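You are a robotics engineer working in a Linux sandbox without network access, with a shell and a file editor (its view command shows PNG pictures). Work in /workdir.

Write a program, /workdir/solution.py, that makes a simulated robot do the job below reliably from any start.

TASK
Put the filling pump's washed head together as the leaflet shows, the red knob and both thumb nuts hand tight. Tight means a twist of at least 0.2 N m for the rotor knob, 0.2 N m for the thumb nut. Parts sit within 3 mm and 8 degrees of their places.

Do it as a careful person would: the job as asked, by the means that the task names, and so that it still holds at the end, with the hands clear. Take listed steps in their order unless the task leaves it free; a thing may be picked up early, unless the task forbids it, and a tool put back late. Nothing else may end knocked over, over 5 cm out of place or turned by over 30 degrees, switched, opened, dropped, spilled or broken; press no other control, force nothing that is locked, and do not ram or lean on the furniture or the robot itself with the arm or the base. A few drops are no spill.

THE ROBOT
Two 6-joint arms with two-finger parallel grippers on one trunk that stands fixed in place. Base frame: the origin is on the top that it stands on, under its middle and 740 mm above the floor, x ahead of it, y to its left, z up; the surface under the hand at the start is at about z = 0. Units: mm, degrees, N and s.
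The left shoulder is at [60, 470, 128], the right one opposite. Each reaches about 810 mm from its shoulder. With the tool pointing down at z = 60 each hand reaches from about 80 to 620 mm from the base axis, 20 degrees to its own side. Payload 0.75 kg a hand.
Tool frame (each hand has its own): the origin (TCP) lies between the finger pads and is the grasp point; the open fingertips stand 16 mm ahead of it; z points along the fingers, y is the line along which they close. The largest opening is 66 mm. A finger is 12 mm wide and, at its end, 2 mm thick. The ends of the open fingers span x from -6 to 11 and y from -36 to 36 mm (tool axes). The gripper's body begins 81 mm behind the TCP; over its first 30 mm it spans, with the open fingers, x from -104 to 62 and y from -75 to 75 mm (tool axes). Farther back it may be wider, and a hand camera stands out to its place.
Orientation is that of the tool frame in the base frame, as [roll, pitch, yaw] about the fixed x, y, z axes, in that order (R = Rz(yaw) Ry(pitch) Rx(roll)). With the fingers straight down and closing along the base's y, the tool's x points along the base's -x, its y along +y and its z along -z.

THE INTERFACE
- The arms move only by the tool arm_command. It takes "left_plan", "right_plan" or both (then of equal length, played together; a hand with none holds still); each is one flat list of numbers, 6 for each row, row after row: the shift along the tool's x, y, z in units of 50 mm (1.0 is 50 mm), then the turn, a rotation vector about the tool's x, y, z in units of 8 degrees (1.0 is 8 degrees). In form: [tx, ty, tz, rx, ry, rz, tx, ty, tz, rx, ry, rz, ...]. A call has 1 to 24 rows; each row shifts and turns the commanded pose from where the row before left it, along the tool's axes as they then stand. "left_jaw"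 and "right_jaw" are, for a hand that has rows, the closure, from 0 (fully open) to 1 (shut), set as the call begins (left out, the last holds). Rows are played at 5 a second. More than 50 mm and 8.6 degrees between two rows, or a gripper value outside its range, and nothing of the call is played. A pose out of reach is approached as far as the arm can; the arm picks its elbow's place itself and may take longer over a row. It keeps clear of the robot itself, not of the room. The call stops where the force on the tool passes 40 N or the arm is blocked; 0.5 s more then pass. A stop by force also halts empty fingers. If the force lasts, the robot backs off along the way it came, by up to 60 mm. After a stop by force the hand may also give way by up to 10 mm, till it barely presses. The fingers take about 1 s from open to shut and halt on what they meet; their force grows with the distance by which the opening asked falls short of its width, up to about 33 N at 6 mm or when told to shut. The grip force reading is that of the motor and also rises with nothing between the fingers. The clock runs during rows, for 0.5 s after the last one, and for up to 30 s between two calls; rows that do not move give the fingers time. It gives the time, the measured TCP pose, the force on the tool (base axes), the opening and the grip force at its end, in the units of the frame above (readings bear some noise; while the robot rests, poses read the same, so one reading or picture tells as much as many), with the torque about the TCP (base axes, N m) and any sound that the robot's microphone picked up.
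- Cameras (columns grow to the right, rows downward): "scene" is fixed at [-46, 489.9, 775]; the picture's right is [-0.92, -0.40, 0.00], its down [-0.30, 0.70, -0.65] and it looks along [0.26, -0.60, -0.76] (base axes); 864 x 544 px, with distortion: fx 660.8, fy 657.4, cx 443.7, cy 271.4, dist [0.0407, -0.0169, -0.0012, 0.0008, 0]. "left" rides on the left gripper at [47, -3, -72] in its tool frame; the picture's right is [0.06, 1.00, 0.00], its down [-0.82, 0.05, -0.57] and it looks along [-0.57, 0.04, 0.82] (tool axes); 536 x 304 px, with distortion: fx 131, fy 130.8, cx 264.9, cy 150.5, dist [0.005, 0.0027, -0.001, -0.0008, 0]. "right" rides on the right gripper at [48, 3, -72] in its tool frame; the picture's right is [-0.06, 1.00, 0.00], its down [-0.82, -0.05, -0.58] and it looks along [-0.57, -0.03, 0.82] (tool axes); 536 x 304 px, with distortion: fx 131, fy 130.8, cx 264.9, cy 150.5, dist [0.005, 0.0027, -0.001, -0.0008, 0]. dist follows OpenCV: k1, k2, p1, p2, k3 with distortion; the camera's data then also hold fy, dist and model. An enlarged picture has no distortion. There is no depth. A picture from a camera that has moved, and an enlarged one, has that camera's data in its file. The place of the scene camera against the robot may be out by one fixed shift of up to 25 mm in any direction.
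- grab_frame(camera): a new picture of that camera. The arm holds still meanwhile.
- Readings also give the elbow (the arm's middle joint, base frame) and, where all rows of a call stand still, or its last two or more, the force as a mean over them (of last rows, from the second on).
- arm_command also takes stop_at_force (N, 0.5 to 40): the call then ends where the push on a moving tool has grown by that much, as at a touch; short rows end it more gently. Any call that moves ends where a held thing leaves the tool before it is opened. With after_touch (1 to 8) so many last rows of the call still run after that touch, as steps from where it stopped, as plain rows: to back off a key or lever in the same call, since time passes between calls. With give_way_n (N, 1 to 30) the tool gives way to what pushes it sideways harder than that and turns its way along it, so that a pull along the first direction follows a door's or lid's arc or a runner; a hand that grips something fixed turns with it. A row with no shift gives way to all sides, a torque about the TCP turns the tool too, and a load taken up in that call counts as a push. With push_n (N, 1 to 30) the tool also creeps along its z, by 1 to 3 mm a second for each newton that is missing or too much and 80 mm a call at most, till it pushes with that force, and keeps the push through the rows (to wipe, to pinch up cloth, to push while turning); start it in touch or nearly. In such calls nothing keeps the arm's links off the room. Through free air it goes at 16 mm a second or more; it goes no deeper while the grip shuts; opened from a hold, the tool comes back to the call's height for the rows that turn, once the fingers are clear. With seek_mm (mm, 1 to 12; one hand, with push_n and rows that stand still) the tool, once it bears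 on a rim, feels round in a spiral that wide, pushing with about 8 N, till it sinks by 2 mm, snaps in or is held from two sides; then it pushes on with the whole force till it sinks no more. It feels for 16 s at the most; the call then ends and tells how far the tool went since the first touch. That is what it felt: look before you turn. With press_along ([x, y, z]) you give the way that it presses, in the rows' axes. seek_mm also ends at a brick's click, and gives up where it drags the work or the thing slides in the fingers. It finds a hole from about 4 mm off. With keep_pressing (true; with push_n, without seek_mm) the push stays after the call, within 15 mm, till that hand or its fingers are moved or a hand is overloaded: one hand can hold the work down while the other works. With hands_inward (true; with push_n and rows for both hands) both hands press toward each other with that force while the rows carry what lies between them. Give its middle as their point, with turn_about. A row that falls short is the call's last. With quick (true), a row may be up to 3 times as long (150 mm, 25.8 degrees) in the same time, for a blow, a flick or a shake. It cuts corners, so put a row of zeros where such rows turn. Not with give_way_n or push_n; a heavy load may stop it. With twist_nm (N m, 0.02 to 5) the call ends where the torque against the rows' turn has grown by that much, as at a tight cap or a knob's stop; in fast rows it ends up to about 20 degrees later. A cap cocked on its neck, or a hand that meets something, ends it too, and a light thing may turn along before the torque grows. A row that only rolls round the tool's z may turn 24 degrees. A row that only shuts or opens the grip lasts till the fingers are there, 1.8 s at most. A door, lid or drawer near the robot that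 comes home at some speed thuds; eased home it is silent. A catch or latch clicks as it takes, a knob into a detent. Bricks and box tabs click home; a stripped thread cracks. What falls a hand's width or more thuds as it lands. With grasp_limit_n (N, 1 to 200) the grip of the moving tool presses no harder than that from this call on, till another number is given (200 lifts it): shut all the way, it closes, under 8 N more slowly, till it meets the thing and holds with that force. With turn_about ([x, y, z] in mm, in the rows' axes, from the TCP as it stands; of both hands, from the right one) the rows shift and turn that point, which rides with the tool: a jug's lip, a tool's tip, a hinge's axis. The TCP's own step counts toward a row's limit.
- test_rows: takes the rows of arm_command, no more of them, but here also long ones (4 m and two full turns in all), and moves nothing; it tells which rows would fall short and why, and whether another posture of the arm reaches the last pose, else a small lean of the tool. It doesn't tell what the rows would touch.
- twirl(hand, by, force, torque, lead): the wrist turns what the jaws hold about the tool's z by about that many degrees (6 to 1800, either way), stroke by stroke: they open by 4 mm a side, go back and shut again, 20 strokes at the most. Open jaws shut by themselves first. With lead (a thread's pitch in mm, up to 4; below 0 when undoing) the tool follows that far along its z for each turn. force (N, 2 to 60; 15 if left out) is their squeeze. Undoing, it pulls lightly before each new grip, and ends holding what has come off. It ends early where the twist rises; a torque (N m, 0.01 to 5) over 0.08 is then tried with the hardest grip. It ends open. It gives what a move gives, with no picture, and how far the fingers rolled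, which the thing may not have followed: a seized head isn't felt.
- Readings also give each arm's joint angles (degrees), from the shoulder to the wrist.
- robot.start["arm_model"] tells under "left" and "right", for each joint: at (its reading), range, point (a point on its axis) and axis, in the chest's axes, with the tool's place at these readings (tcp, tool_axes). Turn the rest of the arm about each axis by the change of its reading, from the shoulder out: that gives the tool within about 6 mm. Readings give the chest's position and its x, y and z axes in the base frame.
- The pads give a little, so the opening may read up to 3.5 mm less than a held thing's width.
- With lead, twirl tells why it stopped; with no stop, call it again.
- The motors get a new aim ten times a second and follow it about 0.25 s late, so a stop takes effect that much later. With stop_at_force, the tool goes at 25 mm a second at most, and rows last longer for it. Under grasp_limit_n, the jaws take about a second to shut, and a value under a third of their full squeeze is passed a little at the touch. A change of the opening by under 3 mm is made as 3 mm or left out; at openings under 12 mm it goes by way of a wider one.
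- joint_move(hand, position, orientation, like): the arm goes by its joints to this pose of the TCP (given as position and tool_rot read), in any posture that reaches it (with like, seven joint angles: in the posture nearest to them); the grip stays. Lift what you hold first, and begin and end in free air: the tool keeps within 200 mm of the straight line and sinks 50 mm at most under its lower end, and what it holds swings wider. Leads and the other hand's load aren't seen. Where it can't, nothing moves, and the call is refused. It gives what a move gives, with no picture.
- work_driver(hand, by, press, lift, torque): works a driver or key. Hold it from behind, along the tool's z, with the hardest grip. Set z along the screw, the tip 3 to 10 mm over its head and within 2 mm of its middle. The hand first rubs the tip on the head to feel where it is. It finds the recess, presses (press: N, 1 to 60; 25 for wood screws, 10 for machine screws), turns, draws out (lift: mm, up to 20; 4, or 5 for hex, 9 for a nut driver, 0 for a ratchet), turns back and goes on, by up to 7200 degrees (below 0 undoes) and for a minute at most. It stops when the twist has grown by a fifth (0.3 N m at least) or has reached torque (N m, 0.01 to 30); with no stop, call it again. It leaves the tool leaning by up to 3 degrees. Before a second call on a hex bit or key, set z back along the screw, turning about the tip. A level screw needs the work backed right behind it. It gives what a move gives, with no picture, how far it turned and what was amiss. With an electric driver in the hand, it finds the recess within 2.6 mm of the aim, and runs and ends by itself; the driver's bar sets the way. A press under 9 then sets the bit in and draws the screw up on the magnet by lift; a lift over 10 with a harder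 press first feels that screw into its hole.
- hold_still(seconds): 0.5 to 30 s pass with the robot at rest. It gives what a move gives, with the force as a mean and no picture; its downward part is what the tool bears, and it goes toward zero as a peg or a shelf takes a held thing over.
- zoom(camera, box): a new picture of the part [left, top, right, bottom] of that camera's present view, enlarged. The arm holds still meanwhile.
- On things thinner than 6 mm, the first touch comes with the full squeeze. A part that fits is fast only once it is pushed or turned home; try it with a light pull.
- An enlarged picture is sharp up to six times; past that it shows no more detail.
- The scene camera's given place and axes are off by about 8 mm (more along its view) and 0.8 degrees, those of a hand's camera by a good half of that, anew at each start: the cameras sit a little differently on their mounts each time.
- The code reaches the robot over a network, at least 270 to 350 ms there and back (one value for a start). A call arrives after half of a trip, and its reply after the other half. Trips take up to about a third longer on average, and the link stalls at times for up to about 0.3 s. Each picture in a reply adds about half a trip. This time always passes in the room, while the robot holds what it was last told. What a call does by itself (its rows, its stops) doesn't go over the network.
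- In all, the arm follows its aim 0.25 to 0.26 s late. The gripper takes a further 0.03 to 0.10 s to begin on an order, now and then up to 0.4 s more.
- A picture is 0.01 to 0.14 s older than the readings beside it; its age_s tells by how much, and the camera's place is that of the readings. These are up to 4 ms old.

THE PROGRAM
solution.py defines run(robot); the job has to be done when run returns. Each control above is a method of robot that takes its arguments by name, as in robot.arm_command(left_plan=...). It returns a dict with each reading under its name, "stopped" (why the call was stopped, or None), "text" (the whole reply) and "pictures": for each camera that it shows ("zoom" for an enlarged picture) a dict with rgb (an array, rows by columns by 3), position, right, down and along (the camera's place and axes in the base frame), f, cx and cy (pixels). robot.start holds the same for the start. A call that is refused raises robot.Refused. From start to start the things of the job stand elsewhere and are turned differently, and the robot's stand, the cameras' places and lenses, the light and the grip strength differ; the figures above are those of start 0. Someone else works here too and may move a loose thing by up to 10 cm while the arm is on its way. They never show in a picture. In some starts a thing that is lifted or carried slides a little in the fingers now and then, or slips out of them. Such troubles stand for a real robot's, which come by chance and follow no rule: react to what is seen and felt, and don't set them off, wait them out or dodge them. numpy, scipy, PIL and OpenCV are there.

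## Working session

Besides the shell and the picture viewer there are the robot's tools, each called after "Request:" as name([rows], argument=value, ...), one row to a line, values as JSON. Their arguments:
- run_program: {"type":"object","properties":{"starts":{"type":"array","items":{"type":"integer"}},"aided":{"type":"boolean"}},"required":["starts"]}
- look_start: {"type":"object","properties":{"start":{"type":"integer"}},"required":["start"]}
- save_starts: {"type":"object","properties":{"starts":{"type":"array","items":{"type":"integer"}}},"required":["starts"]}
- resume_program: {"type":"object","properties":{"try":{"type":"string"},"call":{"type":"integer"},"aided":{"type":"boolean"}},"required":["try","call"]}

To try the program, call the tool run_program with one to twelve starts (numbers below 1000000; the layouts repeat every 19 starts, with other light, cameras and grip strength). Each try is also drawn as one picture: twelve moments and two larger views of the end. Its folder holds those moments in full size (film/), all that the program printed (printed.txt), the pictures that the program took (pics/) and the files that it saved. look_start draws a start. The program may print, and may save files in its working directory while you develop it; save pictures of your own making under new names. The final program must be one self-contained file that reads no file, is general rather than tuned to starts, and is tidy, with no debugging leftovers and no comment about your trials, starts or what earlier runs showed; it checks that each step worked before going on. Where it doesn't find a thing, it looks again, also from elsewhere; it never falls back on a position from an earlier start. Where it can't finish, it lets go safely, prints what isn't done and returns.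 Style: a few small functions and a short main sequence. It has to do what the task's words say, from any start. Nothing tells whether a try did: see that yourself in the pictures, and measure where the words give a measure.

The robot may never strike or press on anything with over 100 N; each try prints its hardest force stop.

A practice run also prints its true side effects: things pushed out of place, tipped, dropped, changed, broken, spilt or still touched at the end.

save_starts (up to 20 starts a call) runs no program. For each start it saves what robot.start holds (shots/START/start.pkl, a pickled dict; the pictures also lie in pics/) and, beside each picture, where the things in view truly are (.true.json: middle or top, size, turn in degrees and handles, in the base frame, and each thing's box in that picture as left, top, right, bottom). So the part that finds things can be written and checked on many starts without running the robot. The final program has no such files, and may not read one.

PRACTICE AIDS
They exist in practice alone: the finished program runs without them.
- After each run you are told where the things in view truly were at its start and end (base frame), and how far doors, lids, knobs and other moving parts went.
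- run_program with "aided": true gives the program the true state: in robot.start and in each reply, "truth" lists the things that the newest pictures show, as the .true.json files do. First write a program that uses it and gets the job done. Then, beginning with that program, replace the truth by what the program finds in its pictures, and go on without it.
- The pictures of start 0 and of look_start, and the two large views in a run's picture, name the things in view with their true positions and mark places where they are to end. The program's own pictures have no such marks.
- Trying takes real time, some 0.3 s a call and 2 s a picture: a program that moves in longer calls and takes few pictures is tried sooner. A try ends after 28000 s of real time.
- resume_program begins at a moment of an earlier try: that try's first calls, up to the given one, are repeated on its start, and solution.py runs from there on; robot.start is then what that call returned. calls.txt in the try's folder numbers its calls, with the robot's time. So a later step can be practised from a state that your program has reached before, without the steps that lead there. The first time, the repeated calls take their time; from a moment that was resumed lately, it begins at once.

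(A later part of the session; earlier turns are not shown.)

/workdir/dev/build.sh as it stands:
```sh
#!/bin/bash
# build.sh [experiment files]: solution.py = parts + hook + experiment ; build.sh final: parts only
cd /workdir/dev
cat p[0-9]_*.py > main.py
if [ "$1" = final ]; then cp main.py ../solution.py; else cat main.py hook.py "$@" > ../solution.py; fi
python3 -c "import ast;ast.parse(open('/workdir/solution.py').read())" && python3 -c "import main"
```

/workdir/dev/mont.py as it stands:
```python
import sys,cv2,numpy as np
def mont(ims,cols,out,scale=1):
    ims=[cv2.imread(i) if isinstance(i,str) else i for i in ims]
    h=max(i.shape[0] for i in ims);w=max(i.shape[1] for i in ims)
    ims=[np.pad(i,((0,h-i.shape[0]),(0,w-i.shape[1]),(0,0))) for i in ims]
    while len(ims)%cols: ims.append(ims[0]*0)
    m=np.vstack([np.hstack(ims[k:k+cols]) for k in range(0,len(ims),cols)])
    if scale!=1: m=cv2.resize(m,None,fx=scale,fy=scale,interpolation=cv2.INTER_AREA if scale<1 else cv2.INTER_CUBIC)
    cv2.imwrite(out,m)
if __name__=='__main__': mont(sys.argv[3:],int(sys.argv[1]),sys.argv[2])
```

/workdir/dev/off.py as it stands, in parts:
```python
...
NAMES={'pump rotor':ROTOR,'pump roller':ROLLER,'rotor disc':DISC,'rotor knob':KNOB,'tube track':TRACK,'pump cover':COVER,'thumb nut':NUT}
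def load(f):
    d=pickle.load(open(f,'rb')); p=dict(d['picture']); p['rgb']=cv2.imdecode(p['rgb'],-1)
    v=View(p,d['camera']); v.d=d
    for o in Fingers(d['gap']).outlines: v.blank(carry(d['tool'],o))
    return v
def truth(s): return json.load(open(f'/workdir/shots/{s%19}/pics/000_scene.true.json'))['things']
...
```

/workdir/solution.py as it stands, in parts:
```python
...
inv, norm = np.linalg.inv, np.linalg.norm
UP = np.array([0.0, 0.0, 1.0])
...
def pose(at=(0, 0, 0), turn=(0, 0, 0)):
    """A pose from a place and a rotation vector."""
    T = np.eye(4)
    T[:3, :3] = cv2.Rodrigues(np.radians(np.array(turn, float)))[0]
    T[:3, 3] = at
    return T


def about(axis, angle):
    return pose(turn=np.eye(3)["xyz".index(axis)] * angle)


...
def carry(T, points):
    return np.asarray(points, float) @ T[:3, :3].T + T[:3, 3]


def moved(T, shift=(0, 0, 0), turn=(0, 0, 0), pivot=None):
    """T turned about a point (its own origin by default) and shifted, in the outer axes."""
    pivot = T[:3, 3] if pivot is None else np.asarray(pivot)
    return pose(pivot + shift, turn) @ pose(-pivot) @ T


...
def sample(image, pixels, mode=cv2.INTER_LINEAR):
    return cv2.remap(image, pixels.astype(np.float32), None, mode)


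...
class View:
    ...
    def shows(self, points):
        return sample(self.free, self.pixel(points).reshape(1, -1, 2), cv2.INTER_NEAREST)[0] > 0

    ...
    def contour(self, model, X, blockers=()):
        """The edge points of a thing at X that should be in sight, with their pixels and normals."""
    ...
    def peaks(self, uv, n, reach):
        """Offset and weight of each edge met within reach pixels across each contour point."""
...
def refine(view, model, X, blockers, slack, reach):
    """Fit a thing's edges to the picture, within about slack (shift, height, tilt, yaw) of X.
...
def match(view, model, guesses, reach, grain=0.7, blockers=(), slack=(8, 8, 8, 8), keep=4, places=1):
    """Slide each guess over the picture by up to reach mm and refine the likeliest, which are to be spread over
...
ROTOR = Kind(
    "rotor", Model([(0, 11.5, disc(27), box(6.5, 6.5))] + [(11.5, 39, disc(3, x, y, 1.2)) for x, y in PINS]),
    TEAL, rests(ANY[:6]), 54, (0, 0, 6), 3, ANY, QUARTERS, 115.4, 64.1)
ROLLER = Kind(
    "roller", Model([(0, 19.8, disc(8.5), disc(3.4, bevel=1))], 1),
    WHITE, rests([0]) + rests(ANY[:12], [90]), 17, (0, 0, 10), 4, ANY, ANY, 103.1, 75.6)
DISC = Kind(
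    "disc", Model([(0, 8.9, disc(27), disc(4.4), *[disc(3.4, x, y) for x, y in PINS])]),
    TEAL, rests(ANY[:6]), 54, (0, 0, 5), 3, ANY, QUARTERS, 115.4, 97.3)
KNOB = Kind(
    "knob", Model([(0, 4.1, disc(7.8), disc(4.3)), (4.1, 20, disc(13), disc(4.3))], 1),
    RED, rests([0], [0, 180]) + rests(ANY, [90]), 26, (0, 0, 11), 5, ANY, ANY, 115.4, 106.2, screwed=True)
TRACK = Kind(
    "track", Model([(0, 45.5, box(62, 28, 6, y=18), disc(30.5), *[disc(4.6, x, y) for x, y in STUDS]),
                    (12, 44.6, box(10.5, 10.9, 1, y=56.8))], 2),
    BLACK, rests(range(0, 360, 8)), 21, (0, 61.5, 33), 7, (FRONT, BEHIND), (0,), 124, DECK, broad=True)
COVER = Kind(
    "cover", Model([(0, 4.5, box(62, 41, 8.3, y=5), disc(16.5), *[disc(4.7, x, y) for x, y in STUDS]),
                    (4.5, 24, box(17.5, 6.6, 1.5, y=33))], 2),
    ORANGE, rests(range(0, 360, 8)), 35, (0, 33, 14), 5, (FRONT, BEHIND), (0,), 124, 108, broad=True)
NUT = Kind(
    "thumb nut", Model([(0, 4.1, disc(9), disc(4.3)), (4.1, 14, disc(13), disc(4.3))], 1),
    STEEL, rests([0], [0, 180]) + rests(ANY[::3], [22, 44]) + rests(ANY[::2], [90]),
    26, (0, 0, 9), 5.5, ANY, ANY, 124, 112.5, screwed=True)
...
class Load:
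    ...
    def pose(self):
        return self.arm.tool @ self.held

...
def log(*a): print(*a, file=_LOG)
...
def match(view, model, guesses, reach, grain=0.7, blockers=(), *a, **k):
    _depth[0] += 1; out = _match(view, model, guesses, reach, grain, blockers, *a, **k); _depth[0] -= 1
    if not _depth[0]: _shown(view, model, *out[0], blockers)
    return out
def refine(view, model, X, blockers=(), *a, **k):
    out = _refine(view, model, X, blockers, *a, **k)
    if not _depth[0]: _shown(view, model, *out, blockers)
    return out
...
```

```bash
cd /workdir; dev/build.sh final; cat dev/key.sh; for s in 0 13 6; do echo "#### $s"; awk '/CHECKPOINT nut2/{f=1} /CHECKPOINT nob /{f=0} f' runs/029_start$s/log.txt | grep -v '^  #' | cut -c1-170 | head -70; grep -m1 DROPPED runs/029_start$s/log.txt; done
```

```text
#!/bin/bash
# key.sh TRY FROM_CHECKPOINT N : key lines of a log
awk -v c="CHECKPOINT $2 " 'index($0,c)==1{p=1} p' /workdir/runs/$1/log.txt | grep -v '^  #' | cut -c1-150 | head -${3:-40}
#### 0
CHECKPOINT nut2 call 125 t 205.4
    v56 NUT 0.34 n90 at [297.7 -77.7  79.8] tilt 111.8 yaw 91.1
    INSP thumb nut [297.8 -85.3  76. ] 0.52 66 -> [297.7 -77.7  79.8] 0.34 112
    v57 NUT 0.30 n160 at [261.3 111.6   8.7] tilt 3.1 yaw -44.6
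    INSP thumb nut [261.6 111.3  11.7] 0.47 18 -> [261.3 111.6   8.7] 0.3 3
    v58 NUT 0.38 n107 at [242.8  34.1  20.6] tilt 83.0 yaw -4.4
    INSP thumb nut [250.5  37.8  17.2] 0.47 97 -> [242.8  34.1  20.6] 0.38 83
    v60 NUT 0.52 n115 at [ 416.  -226.6   16.6] tilt 62.1 yaw 89.0
    INSP thumb nut [ 419.4 -236.3   11.4] 0.62 61 -> [ 416.  -226.6   16.6] 0.52 62
    v61 NUT 0.54 n114 at [ 416.9 -213.1   16.1] tilt 62.1 yaw 89.0
    INSP thumb nut [ 420.4 -215.9   10.9] 0.59 60 -> [ 416.9 -213.1   16.1] 0.54 62
    v62 NUT 0.49 n62 at [ 424.  -134.7   18.8] tilt 116.3 yaw 87.0
    INSP thumb nut [ 419.8 -134.2   17.1] 0.57 65 -> [ 424.  -134.7   18.8] 0.49 116
    v64 NUT 0.36 n114 at [120.9 182.4  15.8] tilt 89.5 yaw 87.6
    INSP thumb nut [122.7 191.7  16.1] 0.49 88 -> [120.9 182.4  15.8] 0.36 90
    v65 NUT 0.40 n104 at [124.5 119.9  24.2] tilt 89.3 yaw 90.0
    INSP thumb nut [120.3 118.4  16. ] 0.48 90 -> [124.5 119.9  24.2] 0.4 89
    v66 NUT 0.33 n152 at [121.7 154.8  15.3] tilt 84.3 yaw 86.8
    INSP thumb nut [121.7 158.2  14.4] 0.46 83 -> [121.7 154.8  15.3] 0.33 84
    v69 NUT 0.42 n129 at [ 247.9 -255.1   26.9] tilt 86.1 yaw 86.5
    INSP thumb nut [ 248.8 -250.4   17.4] 0.51 86 -> [ 247.9 -255.1   26.9] 0.42 86
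    v70 NUT 0.34 n104 at [319.4 -97.   12.3] tilt 107.2 yaw 86.2
    INSP thumb nut [ 316.9 -102.    16.3] 0.46 73 -> [319.4 -97.   12.3] 0.34 107
    v71 NUT 0.33 n110 at [324.2 -30.4  12.6] tilt 107.0 yaw -93.9
    INSP thumb nut [321.7 -27.1  17.6] 0.45 108 -> [324.2 -30.4  12.6] 0.33 107
    v73 NUT 0.62 n42 at [433.1  63.   14.5] tilt 117.1 yaw 88.1
    INSP thumb nut [425.9  59.8  17.2] 0.65 65 -> [433.1  63.   14.5] 0.62 117
    v76 NUT 0.70 n41 at [427.2 -82.1  13.6] tilt 113.2 yaw 89.1
    INSP thumb nut [420.8 -77.6  16.4] 0.63 70 -> [427.2 -82.1  13.6] 0.7 113
    v77 NUT 0.41 n115 at [306.8 -74.9  74.9] tilt 93.6 yaw 85.9
    INSP thumb nut [306.9 -73.5  75.4] 0.59 94 -> [306.8 -74.9  74.9] 0.41 94
    v78 NUT 0.39 n106 at [ 412.8 -143.5   20.7] tilt 70.3 yaw 87.9
    INSP thumb nut [ 414.1 -146.6   17.8] 0.54 70 -> [ 412.8 -143.5   20.7] 0.39 70
    v81 NUT 0.46 n124 at [121.8 136.1  24.2] tilt 98.7 yaw 91.9
    INSP thumb nut [124.4 133.9  15.6] 0.53 78 -> [121.8 136.1  24.2] 0.46 99
    v82 NUT 0.44 n131 at [119.2 160.8  15.5] tilt 82.3 yaw -90.5
    INSP thumb nut [122.5 165.3  20.6] 0.49 94 -> [119.2 160.8  15.5] 0.44 82
    v84 NUT 0.47 n116 at [129.  -95.7  81.1] tilt 77.3 yaw -93.1
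    INSP thumb nut [131.  -96.3  73.4] 0.48 88 -> [129.  -95.7  81.1] 0.47 77
    v87 NUT 0.34 n133 at [413.3 347.8   9.6] tilt 91.0 yaw 147.8
    INSP thumb nut [407.6 346.3  14.5] 0.46 86 -> [413.3 347.8   9.6] 0.34 91
    v89 NUT 0.43 n119 at [121.5 174.4   9.2] tilt 59.1 yaw 91.0
    INSP thumb nut [119.9 183.4  13. ] 0.75 60 -> [121.5 174.4   9.2] 0.43 59
    v90 NUT 0.43 n102 at [114.2 150.9  22.8] tilt 60.5 yaw 89.7
    INSP thumb nut [120.3 142.9  12.1] 0.74 60 -> [114.2 150.9  22.8] 0.43 61
    v91 NUT 0.41 n116 at [ 2.  20.3 14.7] tilt 51.3 yaw 0.1
    INSP thumb nut [-1.8 20.  15.2] 0.55 51 -> [ 2.  20.3 14.7] 0.41 51
    v93 NUT 0.43 n106 at [ 204.2 -356.8   11.1] tilt 82.4 yaw -179.9
    INSP thumb nut [ 206.2 -358.1   17.9] 0.48 85 -> [ 204.2 -356.8   11.1] 0.43 82
    v95 NUT 0.37 n98 at [ 409.1 -380.6   15.7] tilt 88.5 yaw -179.8
    INSP thumb nut [ 408.3 -380.9   15. ] 0.45 90 -> [ 409.1 -380.6   15.7] 0.37 88
    v97 NUT 0.45 n115 at [ -0.3 -26.   22. ] tilt 52.3 yaw 179.7
    INSP thumb nut [  4.5 -20.3  14.3] 0.48 53 -> [ -0.3 -26.   22. ] 0.45 52
    v99 NUT 0.58 n60 at [ 67.  -35.1  17.1] tilt 91.6 yaw 119.4
    INSP thumb nut [ 61.8 -35.5  16.8] 0.55 86 -> [ 67.  -35.1  17.1] 0.58 92
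    v101 NUT 0.29 n182 at [  9.  -14.7  21.8] tilt 62.6 yaw 174.9
    INSP thumb nut [ -0.5 -23.8  16.3] 0.52 46 -> [  9.  -14.7  21.8] 0.29 63
  plan left  90 56.6 [388.9 304.2  13. ]
    v102 NUT 0.41 n100 at [431.9 -71.1   5.7] tilt 133.7 yaw 89.7
    INSP thumb nut [427.2 -82.1  13.6] 0.61 113 -> [431.9 -71.1   5.7] 0.41 134
  TROUBLE the thumb nut isn't where it was
    v104 NUT 0.48 n115 at [ 415.8 -235.    15.6] tilt 61.1 yaw 88.5
    INSP thumb nut [ 417.6 -247.3   13.4] 0.6 61 -> [ 415.8 -235.    15.6] 0.48 61
    v105 NUT 0.63 n43 at [ 423.2 -136.2   18.8] tilt 117.0 yaw 88.4
    INSP thumb nut [ 418.4 -138.7   17. ] 0.56 66 -> [ 423.2 -136.2   18.8] 0.63 117
    v106 NUT 0.40 n126 at [417.3 -35.1  19.1] tilt 59.2 yaw 82.4
    INSP thumb nut [426.3 -27.1  13.5] 0.5 60 -> [417.3 -35.1  19.1] 0.4 59
    v108 NUT 0.46 n65 at [423.9 -60.4  22.5] tilt 113.4 yaw 88.6
    INSP thumb nut [421.4 -52.6  17. ] 0.64 68 -> [423.9 -60.4  22.5] 0.46 113
    v109 NUT 0.68 n40 at [423.5 -80.   21.8] tilt 113.4 yaw 88.7
   DROPPED thumb nut [([208.0, 268.0, 8.0], 7, 117.0), ([262.0, 110.0, 18.0], 90, -10.0)]
#### 13
CHECKPOINT nut2 call 127 t 194.1
    v57 NUT 0.42 n119 at [195.1 -45.   68.5] tilt 23.5 yaw -44.6
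    INSP thumb nut [193.6 -43.4  71.8] 0.64 22 -> [195.1 -45.   68.5] 0.42 23
    v58 NUT 0.54 n172 at [166.1 149.2  15.9] tilt 92.1 yaw 34.1
    INSP thumb nut [163.3 152.9  14.5] 0.63 88 -> [166.1 149.2  15.9] 0.54 92
    v60 NUT 0.46 n210 at [163.7 153.2   9.9] tilt 89.1 yaw 32.4
    INSP thumb nut [162.8 153.8  14.1] 0.5 89 -> [163.7 153.2   9.9] 0.46 89
    v61 NUT 0.28 n108 at [293.7 202.3  14. ] tilt 56.3 yaw 177.7
    INSP thumb nut [293.2 203.6  14.1] 0.47 51 -> [293.7 202.3  14. ] 0.28 56
    v63 NUT 0.34 n147 at [164.4 148.4  18.7] tilt 37.7 yaw 46.3
    INSP thumb nut [166.3 147.   12.6] 0.45 27 -> [164.4 148.4  18.7] 0.34 38
    v65 NUT 0.53 n75 at [161.6 147.9  14.3] tilt 87.6 yaw 36.3
    INSP thumb nut [164.5 150.7  16. ] 0.54 89 -> [161.6 147.9  14.3] 0.53 88
    v66 NUT 0.23 n115 at [285.6 259.3  17.9] tilt 86.0 yaw -151.0
    INSP thumb nut [278.8 266.5  15.3] 0.46 88 -> [285.6 259.3  17.9] 0.23 86
    v68 NUT 0.42 n139 at [166.4 148.6   9.8] tilt 25.6 yaw 46.5
    INSP thumb nut [166.2 149.2  10.1] 0.5 30 -> [166.4 148.6   9.8] 0.42 26
    v70 NUT 0.41 n115 at [243.9  42.1  21.9] tilt 85.3 yaw 177.6
    INSP thumb nut [243.   42.7  14.7] 0.5 85 -> [243.9  42.1  21.9] 0.41 85
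    v71 NUT 0.42 n104 at [286.1 -65.1  75.6] tilt 87.6 yaw 86.9
    INSP thumb nut [278.7 -72.6  74.7] 0.45 91 -> [286.1 -65.1  75.6] 0.42 88
    v75 NUT 0.38 n113 at [ 271.7 -113.6   80. ] tilt 78.0 yaw 86.4
    INSP thumb nut [ 276.3 -106.6   78.8] 0.55 78 -> [ 271.7 -113.6   80. ] 0.38 78
    v76 NUT 0.37 n102 at [ 306.3 -201.6   10.2] tilt 96.0 yaw -16.8
    INSP thumb nut [ 304.9 -202.4   15.5] 0.46 95 -> [ 306.3 -201.6   10.2] 0.37 96
    v78 NUT 0.45 n108 at [ 2.8 21.  15.3] tilt 52.2 yaw -0.5
    INSP thumb nut [-1.1 20.  14.6] 0.56 52 -> [ 2.8 21.  15.3] 0.45 52
    v79 NUT 0.43 n127 at [130.2 276.   28.4] tilt 114.7 yaw 84.8
    INSP thumb nut [129.4 270.7  18.2] 0.55 66 -> [130.2 276.   28.4] 0.43 115
    v83 NUT 0.17 n156 at [ 310.9 -244.    12.7] tilt 71.5 yaw -95.0
    INSP thumb nut [ 307.8 -242.    15.7] 0.46 91 -> [ 310.9 -244.    12.7] 0.17 71
    v85 NUT 0.33 n109 at [358.8 345.8  13.7] tilt 92.5 yaw 148.4
    INSP thumb nut [361.8 343.9  16. ] 0.48 92 -> [358.8 345.8  13.7] 0.33 93
    v87 NUT 0.34 n136 at [  60.7 -212.7   15.1] tilt 78.7 yaw -84.0
    INSP thumb nut [  64.2 -219.4   18.1] 0.47 99 -> [  60.7 -212.7   15.1] 0.34 79
    v88 NUT 0.40 n99 at [ 140.  -167.5   20.6] tilt 97.9 yaw 3.7
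    INSP thumb nut [ 139.6 -167.    16.2] 0.46 98 -> [ 140.  -167.5   20.6] 0.4 98
    v90 NUT 0.35 n112 at [-76.5 410.   15.6] tilt 53.3 yaw 179.1
    INSP thumb nut [-79.8 405.9  15.5] 0.51 53 -> [-76.5 410.   15.6] 0.35 53
    v91 NUT 0.28 n167 at [-33.5 -14.4  13.8] tilt 45.4 yaw 100.2
    INSP thumb nut [-29.8 -10.5  13.9] 0.45 43 -> [-33.5 -14.4  13.8] 0.28 45
    v93 NUT 0.45 n111 at [ 208.6 -360.2   16.1] tilt 82.6 yaw -178.0
    INSP thumb nut [ 206.5 -360.1   16.3] 0.5 84 -> [ 208.6 -360.2   16.1] 0.45 83
    v94 NUT 0.34 n107 at [ 170.6 -361.2    8.8] tilt 81.2 yaw 179.9
    INSP thumb nut [ 164.5 -361.5   15.5] 0.46 83 -> [ 170.6 -361.2    8.8] 0.34 81
    v95 NUT 0.33 n129 at [ 187.4 -361.6   17.3] tilt 85.2 yaw -177.3
    INSP thumb nut [ 187.8 -361.    16.8] 0.45 84 -> [ 187.4 -361.6   17.3] 0.33 85
    v97 NUT 0.47 n108 at [ 11.9 -18.   18.4] tilt 50.5 yaw 179.6
    INSP thumb nut [ 11.7 -14.3  14.2] 0.63 49 -> [ 11.9 -18.   18.4] 0.47 50
    v98 NUT 0.47 n103 at [  57.4 -215.5   18.4] tilt 61.1 yaw 91.5
    INSP thumb nut [  62.8 -220.    12.6] 0.6 51 -> [  57.4 -215.5   18.4] 0.47 61
    v100 NUT 0.43 n115 at [ 237.1 -360.5   22.4] tilt 82.2 yaw 179.9
    INSP thumb nut [ 233.2 -360.    17.2] 0.48 83 -> [ 237.1 -360.5   22.4] 0.43 82
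  TROUBLE the thumb nut is out of reach
    v102 NUT 0.56 n177 at [166.3 149.7  15.4] tilt 92.1 yaw -145.1
    INSP thumb nut [166.2 150.4  15.6] 0.59 87 -> [166.3 149.7  15.4] 0.56 92
    v103 NUT 0.39 n153 at [195.7 -44.9  65.4] tilt 10.0 yaw 47.5
    INSP thumb nut [190.8 -41.5  74.9] 0.54 42 -> [195.7 -44.9  65.4] 0.39 10
    v105 NUT 0.54 n60 at [ 119.9 -374.6   10.7] tilt 84.2 yaw 134.5
    INSP thumb nut [ 111.1 -372.1   16.8] 0.52 96 -> [ 119.9 -374.6   10.7] 0.54 84
    v106 NUT 0.42 n129 at [  64.2 -213.6   19.2] tilt 102.1 yaw -87.8
    INSP thumb nut [  64.5 -222.8   17.8] 0.46 99 -> [  64.2 -213.6   19.2] 0.42 102
    v108 NUT 0.39 n104 at [120.7 -84.7  18.4] tilt 99.5 yaw 86.2
    INSP thumb nut [117.1 -82.4  15.2] 0.51 79 -> [120.7 -84.7  18.4] 0.39 99
    v110 NUT 0.46 n122 at [ 3.3 17.8 11.8] tilt 52.1 yaw -0.2
    INSP thumb nut [ 0.5 19.2 14. ] 0.55 52 -> [ 3.3 17.8 11.8] 0.46 52
    v112 NUT 0.30 n112 at [ -1.8 -23.6  21.8] tilt 48.9 yaw 172.2
    INSP thumb nut [  1.7 -18.6  14.8] 0.5 48 -> [ -1.8 -23.6  21.8] 0.3 49
    v114 NUT 0.63 n152 at [168.7 144.9   8.9] tilt 89.5 yaw -145.5
    INSP thumb nut [166.1 146.5  14.3] 0.64 88 -> [168.7 144.9   8.9] 0.63 90
   DROPPED thumb nut [([163.0, 148.0, 18.0], 90, -145.0), ([79.0, 160.0, 13.0], 0, -169.0)]
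#### 6
CHECKPOINT nut2 call 133 t 204.2
    v61 NUT 0.50 n106 at [229.3  83.7  79.7] tilt 113.2 yaw -179.8
    INSP thumb nut [229.9  79.1  79.1] 0.59 68 -> [229.3  83.7  79.7] 0.5 113
    v62 NUT 0.48 n107 at [231.  -82.4  87.2] tilt 112.1 yaw -179.5
    INSP thumb nut [225.  -84.4  80.7] 0.58 110 -> [231.  -82.4  87.2] 0.48 112
    v63 NUT 0.50 n110 at [202.4  83.5  80.4] tilt 113.9 yaw -179.9
    INSP thumb nut [197.   78.6  79.9] 0.57 68 -> [202.4  83.5  80.4] 0.5 114
    v65 NUT 0.41 n155 at [219.2   0.2  66.7] tilt 2.9 yaw -4.1
    INSP thumb nut [219.3   0.2  69.8] 0.6 23 -> [219.2   0.2  66.7] 0.41 3
    v66 NUT 0.53 n108 at [ 195.2 -107.4   15.2] tilt 109.8 yaw -178.8
    INSP thumb nut [ 202.4 -106.6   17.6] 0.55 110 -> [ 195.2 -107.4   15.2] 0.53 110
    v67 NUT 0.39 n145 at [183.4 111.9   7.3] tilt 59.1 yaw -171.4
    INSP thumb nut [187.3 109.   12.7] 0.54 59 -> [183.4 111.9   7.3] 0.39 59
    v70 NUT 0.48 n180 at [209.5  95.6  20.5] tilt 87.0 yaw 178.6
    INSP thumb nut [209.9  90.7  16.8] 0.55 93 -> [209.5  95.6  20.5] 0.48 87
    v71 NUT 0.35 n114 at [233.3  34.4  80.8] tilt 90.1 yaw -61.0
    INSP thumb nut [241.5  27.4  75.6] 0.48 91 -> [233.3  34.4  80.8] 0.35 90
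    v73 NUT 0.59 n114 at [ 252.1 -109.5   13.2] tilt 64.4 yaw 0.4
    INSP thumb nut [ 254.1 -110.6   11.3] 0.7 64 -> [ 252.1 -109.5   13.2] 0.59 64
    v74 NUT 0.49 n111 at [267.   83.   81.3] tilt 110.0 yaw 0.0
    INSP thumb nut [269.3  83.8  77.9] 0.55 109 -> [267.   83.   81.3] 0.49 110
    v75 NUT 0.34 n127 at [392.1 -40.1  20.9] tilt 117.1 yaw 78.9
    INSP thumb nut [399.  -41.1  17.4] 0.54 67 -> [392.1 -40.1  20.9] 0.34 117
    v77 NUT 0.35 n145 at [405.   38.4  13.1] tilt 118.9 yaw 88.6
    INSP thumb nut [406.5  40.5  14.3] 0.53 63 -> [405.   38.4  13.1] 0.35 119
    v78 NUT 0.30 n164 at [431.9 415.4  16.2] tilt 99.9 yaw -60.8
    INSP thumb nut [432.  415.1  16.5] 0.49 93 -> [431.9 415.4  16.2] 0.3 100
    v80 NUT 0.50 n98 at [119.3 195.   22.9] tilt 77.7 yaw 90.2
    INSP thumb nut [119.7 194.5  20.4] 0.58 81 -> [119.3 195.   22.9] 0.5 78
    v81 NUT 0.37 n142 at [118.6 181.4  23.6] tilt 82.4 yaw -90.6
    INSP thumb nut [123.5 172.9  19.8] 0.56 96 -> [118.6 181.4  23.6] 0.37 82
    v83 NUT 0.73 n33 at [ 156.6 -169.    20.5] tilt 102.5 yaw -89.8
    INSP thumb nut [ 160.9 -163.3   14.9] 0.67 78 -> [ 156.6 -169.    20.5] 0.73 103
    v86 NUT 0.37 n110 at [411.5  22.6  18.3] tilt 70.9 yaw 80.0
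    INSP thumb nut [405.7  13.7  17.2] 0.47 78 -> [411.5  22.6  18.3] 0.37 71
    v88 NUT 0.38 n113 at [136.7 402.6  15.9] tilt 83.2 yaw -134.5
    INSP thumb nut [143.3 410.1  17.7] 0.46 86 -> [136.7 402.6  15.9] 0.38 83
    v91 NUT 0.45 n117 at [ 3.1 21.4 17.6] tilt 52.3 yaw 0.5
    INSP thumb nut [ 4.1 19.1 14.9] 0.56 52 -> [ 3.1 21.4 17.6] 0.45 52
    v92 NUT 0.47 n146 at [ 78.8 216.5   5.7] tilt 50.3 yaw 82.2
    INSP thumb nut [ 75.6 215.9  12.8] 0.53 51 -> [ 78.8 216.5   5.7] 0.47 50
    v94 NUT 0.40 n99 at [413.1 394.7  10.1] tilt 103.9 yaw -34.7
    INSP thumb nut [407.5 395.8  16.2] 0.57 103 -> [413.1 394.7  10.1] 0.4 104
    v95 NUT 0.47 n104 at [237.  312.1  24.5] tilt 72.5 yaw 0.4
    INSP thumb nut [236.  309.9  17.6] 0.47 73 -> [237.  312.1  24.5] 0.47 73
    v97 NUT 0.64 n87 at [147.7  27.2  12.9] tilt 58.9 yaw 90.4
    INSP thumb nut [142.9  17.7  17.7] 0.6 65 -> [147.7  27.2  12.9] 0.64 59
    v100 NUT 0.44 n113 at [ 150.8 -417.4   17. ] tilt 81.9 yaw -44.3
    INSP thumb nut [ 148.  -414.5   17.9] 0.5 83 -> [ 150.8 -417.4   17. ] 0.44 82
    v103 NUT 0.37 n175 at [ 13.4 -17.4  21.1] tilt 64.7 yaw 177.4
    INSP thumb nut [  6.7 -27.6  17.4] 0.53 44 -> [ 13.4 -17.4  21.1] 0.37 65
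    v104 NUT 0.43 n102 at [67.1 33.  18.2] tilt 89.0 yaw 62.1
    INSP thumb nut [61.5 31.6 13.7] 0.53 90 -> [67.1 33.  18.2] 0.43 89
  TROUBLE the thumb nut is out of reach
    v106 NUT 0.38 n151 at [218.6   0.1  68. ] tilt 2.6 yaw -52.8
    INSP thumb nut [220.2   0.6  69.2] 0.64 29 -> [218.6   0.1  68. ] 0.38 3
    v107 NUT 0.49 n101 at [164.7  80.6  78.2] tilt 67.0 yaw -179.9
    INSP thumb nut [163.2  80.   78.2] 0.56 69 -> [164.7  80.6  78.2] 0.49 67
    v108 NUT 0.49 n103 at [187.4 -85.   76.1] tilt 111.0 yaw 0.8
    INSP thumb nut [194.6 -80.   77.4] 0.55 70 -> [187.4 -85.   76.1] 0.49 111
    v110 NUT 0.49 n111 at [215.5 -86.3  76.2] tilt 112.4 yaw 0.4
    INSP thumb nut [218.1 -81.4  77.1] 0.57 68 -> [215.5 -86.3  76.2] 0.49 112
    v111 NUT 0.49 n106 at [203.8  78.5  80.5] tilt 66.7 yaw -179.8
    INSP thumb nut [200.2  78.2  79.8] 0.56 69 -> [203.8  78.5  80.5] 0.49 67
    v112 NUT 0.42 n107 at [ 383.2 -256.4    5.2] tilt 53.3 yaw 87.3
    INSP thumb nut [ 378.6 -260.2   14. ] 0.56 54 -> [ 383.2 -256.4    5.2] 0.42 53
    v114 NUT 0.37 n114 at [249.2  17.1  71. ] tilt 89.1 yaw -58.0
    INSP thumb nut [249.6  15.3  75.9] 0.51 87 -> [249.2  17.1  71. ] 0.37 89
    v116 NUT 0.37 n134 at [120.1 179.4  16.9] tilt 82.8 yaw -90.1
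    INSP thumb nut [123.6 173.   20. ] 0.57 95 -> [120.1 179.4  16.9] 0.37 83
   DROPPED thumb nut [([169.0, 266.0, 13.0], 0, -43.0), ([211.0, 93.0, 12.0], 90, 178.0)]
```

```bash
cd /workdir; cat dev/off.py; python3 dev/mont.py 3 /tmp/a.png runs/029_start13/v058.jpg runs/029_start13/v102.jpg runs/029_start13/v114.jpg runs/029_start0/v057.jpg runs/029_start0/v055.jpg runs/029_start6/v070.jpg; python3 - <<E
import cv2
print(cv2.imread('/tmp/a.png').shape)
E
```

```text
import sys,pickle,glob,time,json; sys.path.insert(0,'/workdir/dev')
from main import *
import main
from mont import mont
np.set_printoptions(suppress=True, linewidth=220, precision=1)
NAMES={'pump rotor':ROTOR,'pump roller':ROLLER,'rotor disc':DISC,'rotor knob':KNOB,'tube track':TRACK,'pump cover':COVER,'thumb nut':NUT}
def load(f):
    d=pickle.load(open(f,'rb')); p=dict(d['picture']); p['rgb']=cv2.imdecode(p['rgb'],-1)
    v=View(p,d['camera']); v.d=d
    for o in Fingers(d['gap']).outlines: v.blank(carry(d['tool'],o))
    return v
def truth(s): return json.load(open(f'/workdir/shots/{s%19}/pics/000_scene.true.json'))['things']
def draw(v,items,s=1):
    im=cv2.resize(v.rgb[:,:,::-1],None,fx=s,fy=s,interpolation=cv2.INTER_CUBIC)
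    for model,X in items:
        for u in v.contour(model,X)[1]: cv2.circle(im,tuple((((u+.5)*s-.5)*16).astype(int).tolist()),9,(0,255,255),-1,cv2.LINE_AA,4)
    return im
def tguesses(t):
    k=NAMES[t['name']]; c=np.array(t['centre']); base=pose(c,UP*t['yaw'])@pose(-k.model.middle)
    if t['tilt']<2: return [base]
    if t['tilt']>80: return [pose(c,UP*a)@about('x',90)@pose(-k.model.middle) for a in range(0,360,15)]
    return [moved(base,turn=t['tilt']*np.array([np.cos(a),np.sin(a),0]),pivot=c) for a in np.arange(12)*np.pi/6]
(612, 1608, 3)
```

View /tmp/a.png

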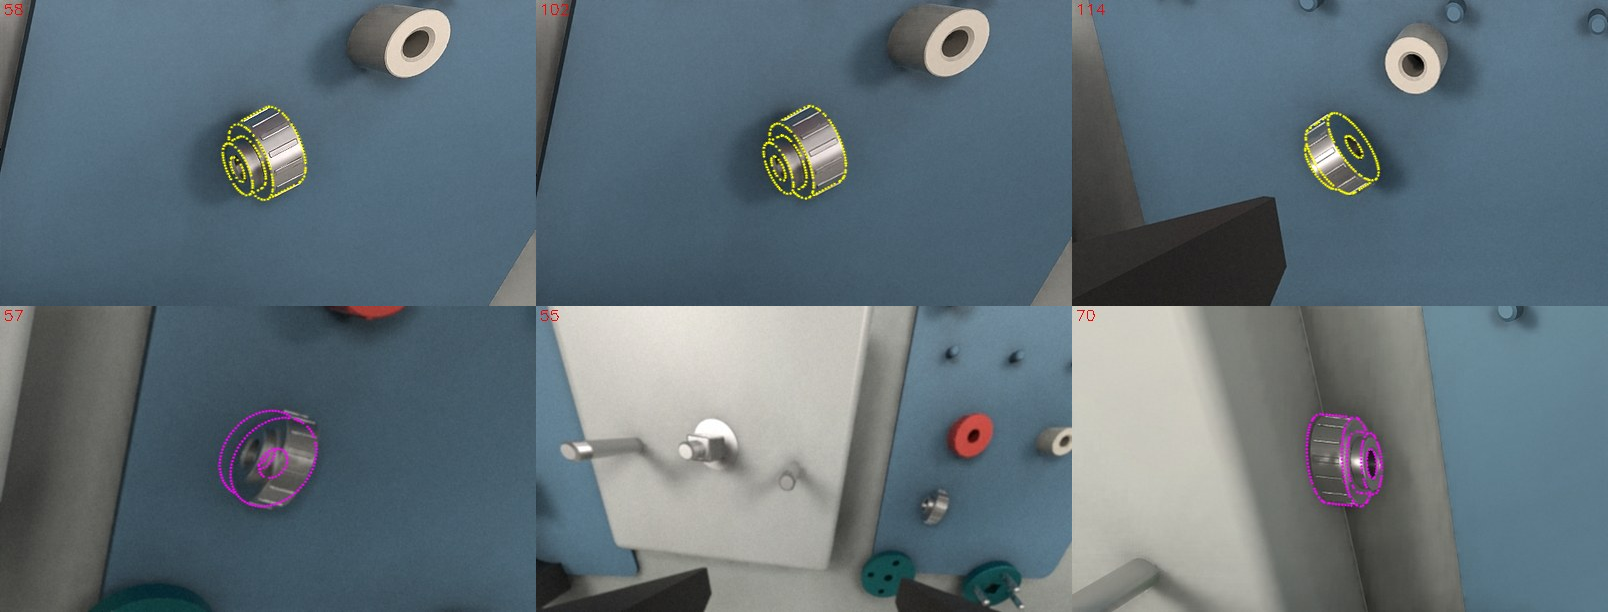

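```bash
cd /workdir; cat dev/insp2.py; ls runs | tail -50; ls runs/029_start0 | head -20
```

```text
from off import *
import re
LF={0:(430,-120),1:(405,-53),2:(405,15),3:(400,23),4:(425,-13),5:(400,-118),6:(405,-73),7:(420,-87),8:(508,-70),9:(370,-35),10:(460,22),11:(403,-27),12:(403,-70),13:(372,-72),14:(430,-105),15:(430,-96),16:(405,-150),17:(496,-46),18:(408,45)}
R=[]
for d in sorted(sum((glob.glob(f'/workdir/runs/{r}_start*') for r in sys.argv[1:]),[])):
    s=int(d.split('start')[1]); T=truth(s)
    for l in open(d+'/log.txt'):
        if l.startswith('CHECKPOINT'): break
        m=re.match(r'    INSP (.*?) \[(.*?)\] (\S+) (\d+) -> \[(.*?)\] (\S+) (\d+)',l)
        if m:
            p=np.array(m.group(5).split(),float); k=m.group(1)
            t=min((t for t in T if t['name'] in NAMES and NAMES[t['name']].name==k),key=lambda t:norm(t['centre']-p))
            fx,fy=LF[s%19]; c=np.array([303 if 1 else 0,215*np.sign(p[1]),271]); 
            if p[0]>fx+3 and abs(p[1]-fy)<250: continue
            R.append((k,norm(t['centre']-p)<13,float(m[3]),float(m[6]),int(m[7]),s,p))
for k in ('thumb nut','roller','knob','disc','rotor'):
    for w in (0,0.3,0.5):
        f=lambda r:round(100*(w*r[2]+(1-w)*r[3]-0.06*(k=='thumb nut' and 60<r[4]<120)))
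        print(k,w,'true',sorted(f(r) for r in R if r[0]==k and r[1])[:14],'false',sorted(f(r) for r in R if r[0]==k and not r[1])[-14:])
print([(r[5],r[2],r[3],r[4],r[6]) for r in R if r[0]=='thumb nut' and not r[1] and r[2]+r[3]>1.08])
025_start26
025_start28
025_start31
025_start33
025_start34
025_start35
026_start38
026_start39
026_start40
026_start41
026_start42
026_start43
026_start44
026_start45
026_start46
026_start47
026_start48
026_start49
027_start39
027_start50
027_start51
027_start52
027_start53
027_start54
027_start55
027_start56
027_start57
027_start58
027_start59
027_start65
028_start56
028_start57
028_start60
028_start61
028_start62
028_start63
028_start64
028_start66
028_start67
028_start68
028_start69
028_start70
029_start0
029_start1
029_start10
029_start13
029_start2
029_start3
029_start6
029_start7
calls.txt
ck_ack.pkl
ck_ack2.pkl
ck_nob.pkl
ck_nob2.pkl
ck_nut.pkl
ck_nut2.pkl
ck_tor.pkl
ck_tor2.pkl
ck_ver.pkl
ck_ver2.pkl
film
film.png
log.txt
pics
printed.txt
solution.py
v001.jpg
v001.pkl
v002.jpg
```

```bash
cd /workdir; cat > dev/even.py <<'E'
from off import *
import re
from scipy.linalg import eigh
K={'NUT':NUT,'ROLLER':ROLLER,'KNOB':KNOB,'ROTOR':ROTOR,'DISC':DISC,'TRACK':TRACK,'COVER':COVER}
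def feats(v,model,X):
    P,uv,n=v.contour(model,X)
    if len(P)<15: return None
    at,weight=v.peaks(uv,n,4)
    w=(weight*np.exp(-0.5*(at/0.7)**2)).max(1)
    A=(n.T*w)@n; B=n.T@n+2.5*np.eye(2)
    ev=eigh(A,B,eigvals_only=True)
    # does the edge in the picture run along the contour?
    g=[ (sample(v.tone,uv[None]+d)-sample(v.tone,uv[None]-d))[0] for d in (n[None],(n[:,::-1]*[1,-1])[None])]
    a,b=norm(g[0],axis=1),norm(g[1],axis=1)
    al=a**2/(a**2+b**2+1e-6)
    k=np.round(np.arctan2(n[:,1],n[:,0])*4/np.pi).astype(int)%4
    bins=[w[k==i].sum()/((k==i).sum()+2) for i in range(4)]
    shown=v.shows(carry(X,model.points)).mean()
    return dict(s=w.sum()/(len(w)+5),lo=ev[0],hi=ev[1],al=(w*al**2).sum()/(len(w)+5),bins=bins,n=len(w),shown=shown)
if __name__=='__main__':
  R=[]
  for d in sorted(sum((glob.glob(f'/workdir/runs/{r}_start*') for r in sys.argv[2:]),[])):
    s=int(d.split('start')[1]); T=[t for t in truth(s) if t['name'] in NAMES]; extra=[]; prev=None; aided='029' in d
    for l in open(d+'/log.txt'):
        if l.startswith('CHECKPOINT') and not aided: break
        m=re.match(r'\s+(DROPPED|RECOVERED|LOST) (.*?) (\[.*)',l)
        if m: extra+=[(m[2],np.array(c[0])) for c in eval(m[3])]
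        m=re.match(r'    v(\d+) (\w+) (\S+) n(\d+) at \[(.*?)\] tilt (\S+) yaw (\S+)',l)
        if m: prev=m
        m=re.match(r'    INSP (.*?) \[(.*?)\] (\S+) (\d+) -> \[(.*?)\] (\S+) (\d+)',l)
        if m and float(m[6])>0.36:
            kind=K[prev[2]]; p=np.array(m[5].split(),float)
            try: v=load(f'{d}/v{int(prev[1]):03}.pkl')
            except Exception: continue
            cands=[np.array(t['centre']) for t in T+(v.d['truth'] or []) if NAMES.get(t['name']) is kind]+[c for k,c in extra if k==kind.name]
            true=min(norm(c-p) for c in cands)<13
            tilt,yaw=float(prev[6]),float(prev[7])
            G=[pose(p,UP*yaw)@about('x',sg*tilt)@pose(-kind.model.middle) for sg in (1,-1)]
            if tilt<50: G+=[moved(pose(p,UP*yaw),turn=tilt*np.array([np.cos(a),np.sin(a),0]))@pose(-kind.model.middle) for a in np.arange(8)*np.pi/4]
            X,sc=max((refine(v,kind.model,X,[],(3,3,8,8),(5,3,3)) for X in G),key=lambda f:f[1])
            f=feats(v,kind.model,X)
            if f: R.append(dict(f,kind=kind.name,true=true,wide=float(m[3]),close=float(m[6]),tilt=tilt,p=p,file=f'{d}/v{int(prev[1]):03}.pkl',X=X))
  pickle.dump(R,open(sys.argv[1],'wb')); print(len(R))
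E
cd dev; export OMP_NUM_THREADS=1; (time python3 even.py /tmp/r29.pkl 029) & (time python3 even.py /tmp/r28.pkl 028 027); wait
```

```text
596
672
real	0m15.892s
user	0m15.565s
sys	0m0.160s

real	0m18.957s
user	0m18.574s
sys	0m0.183s
```

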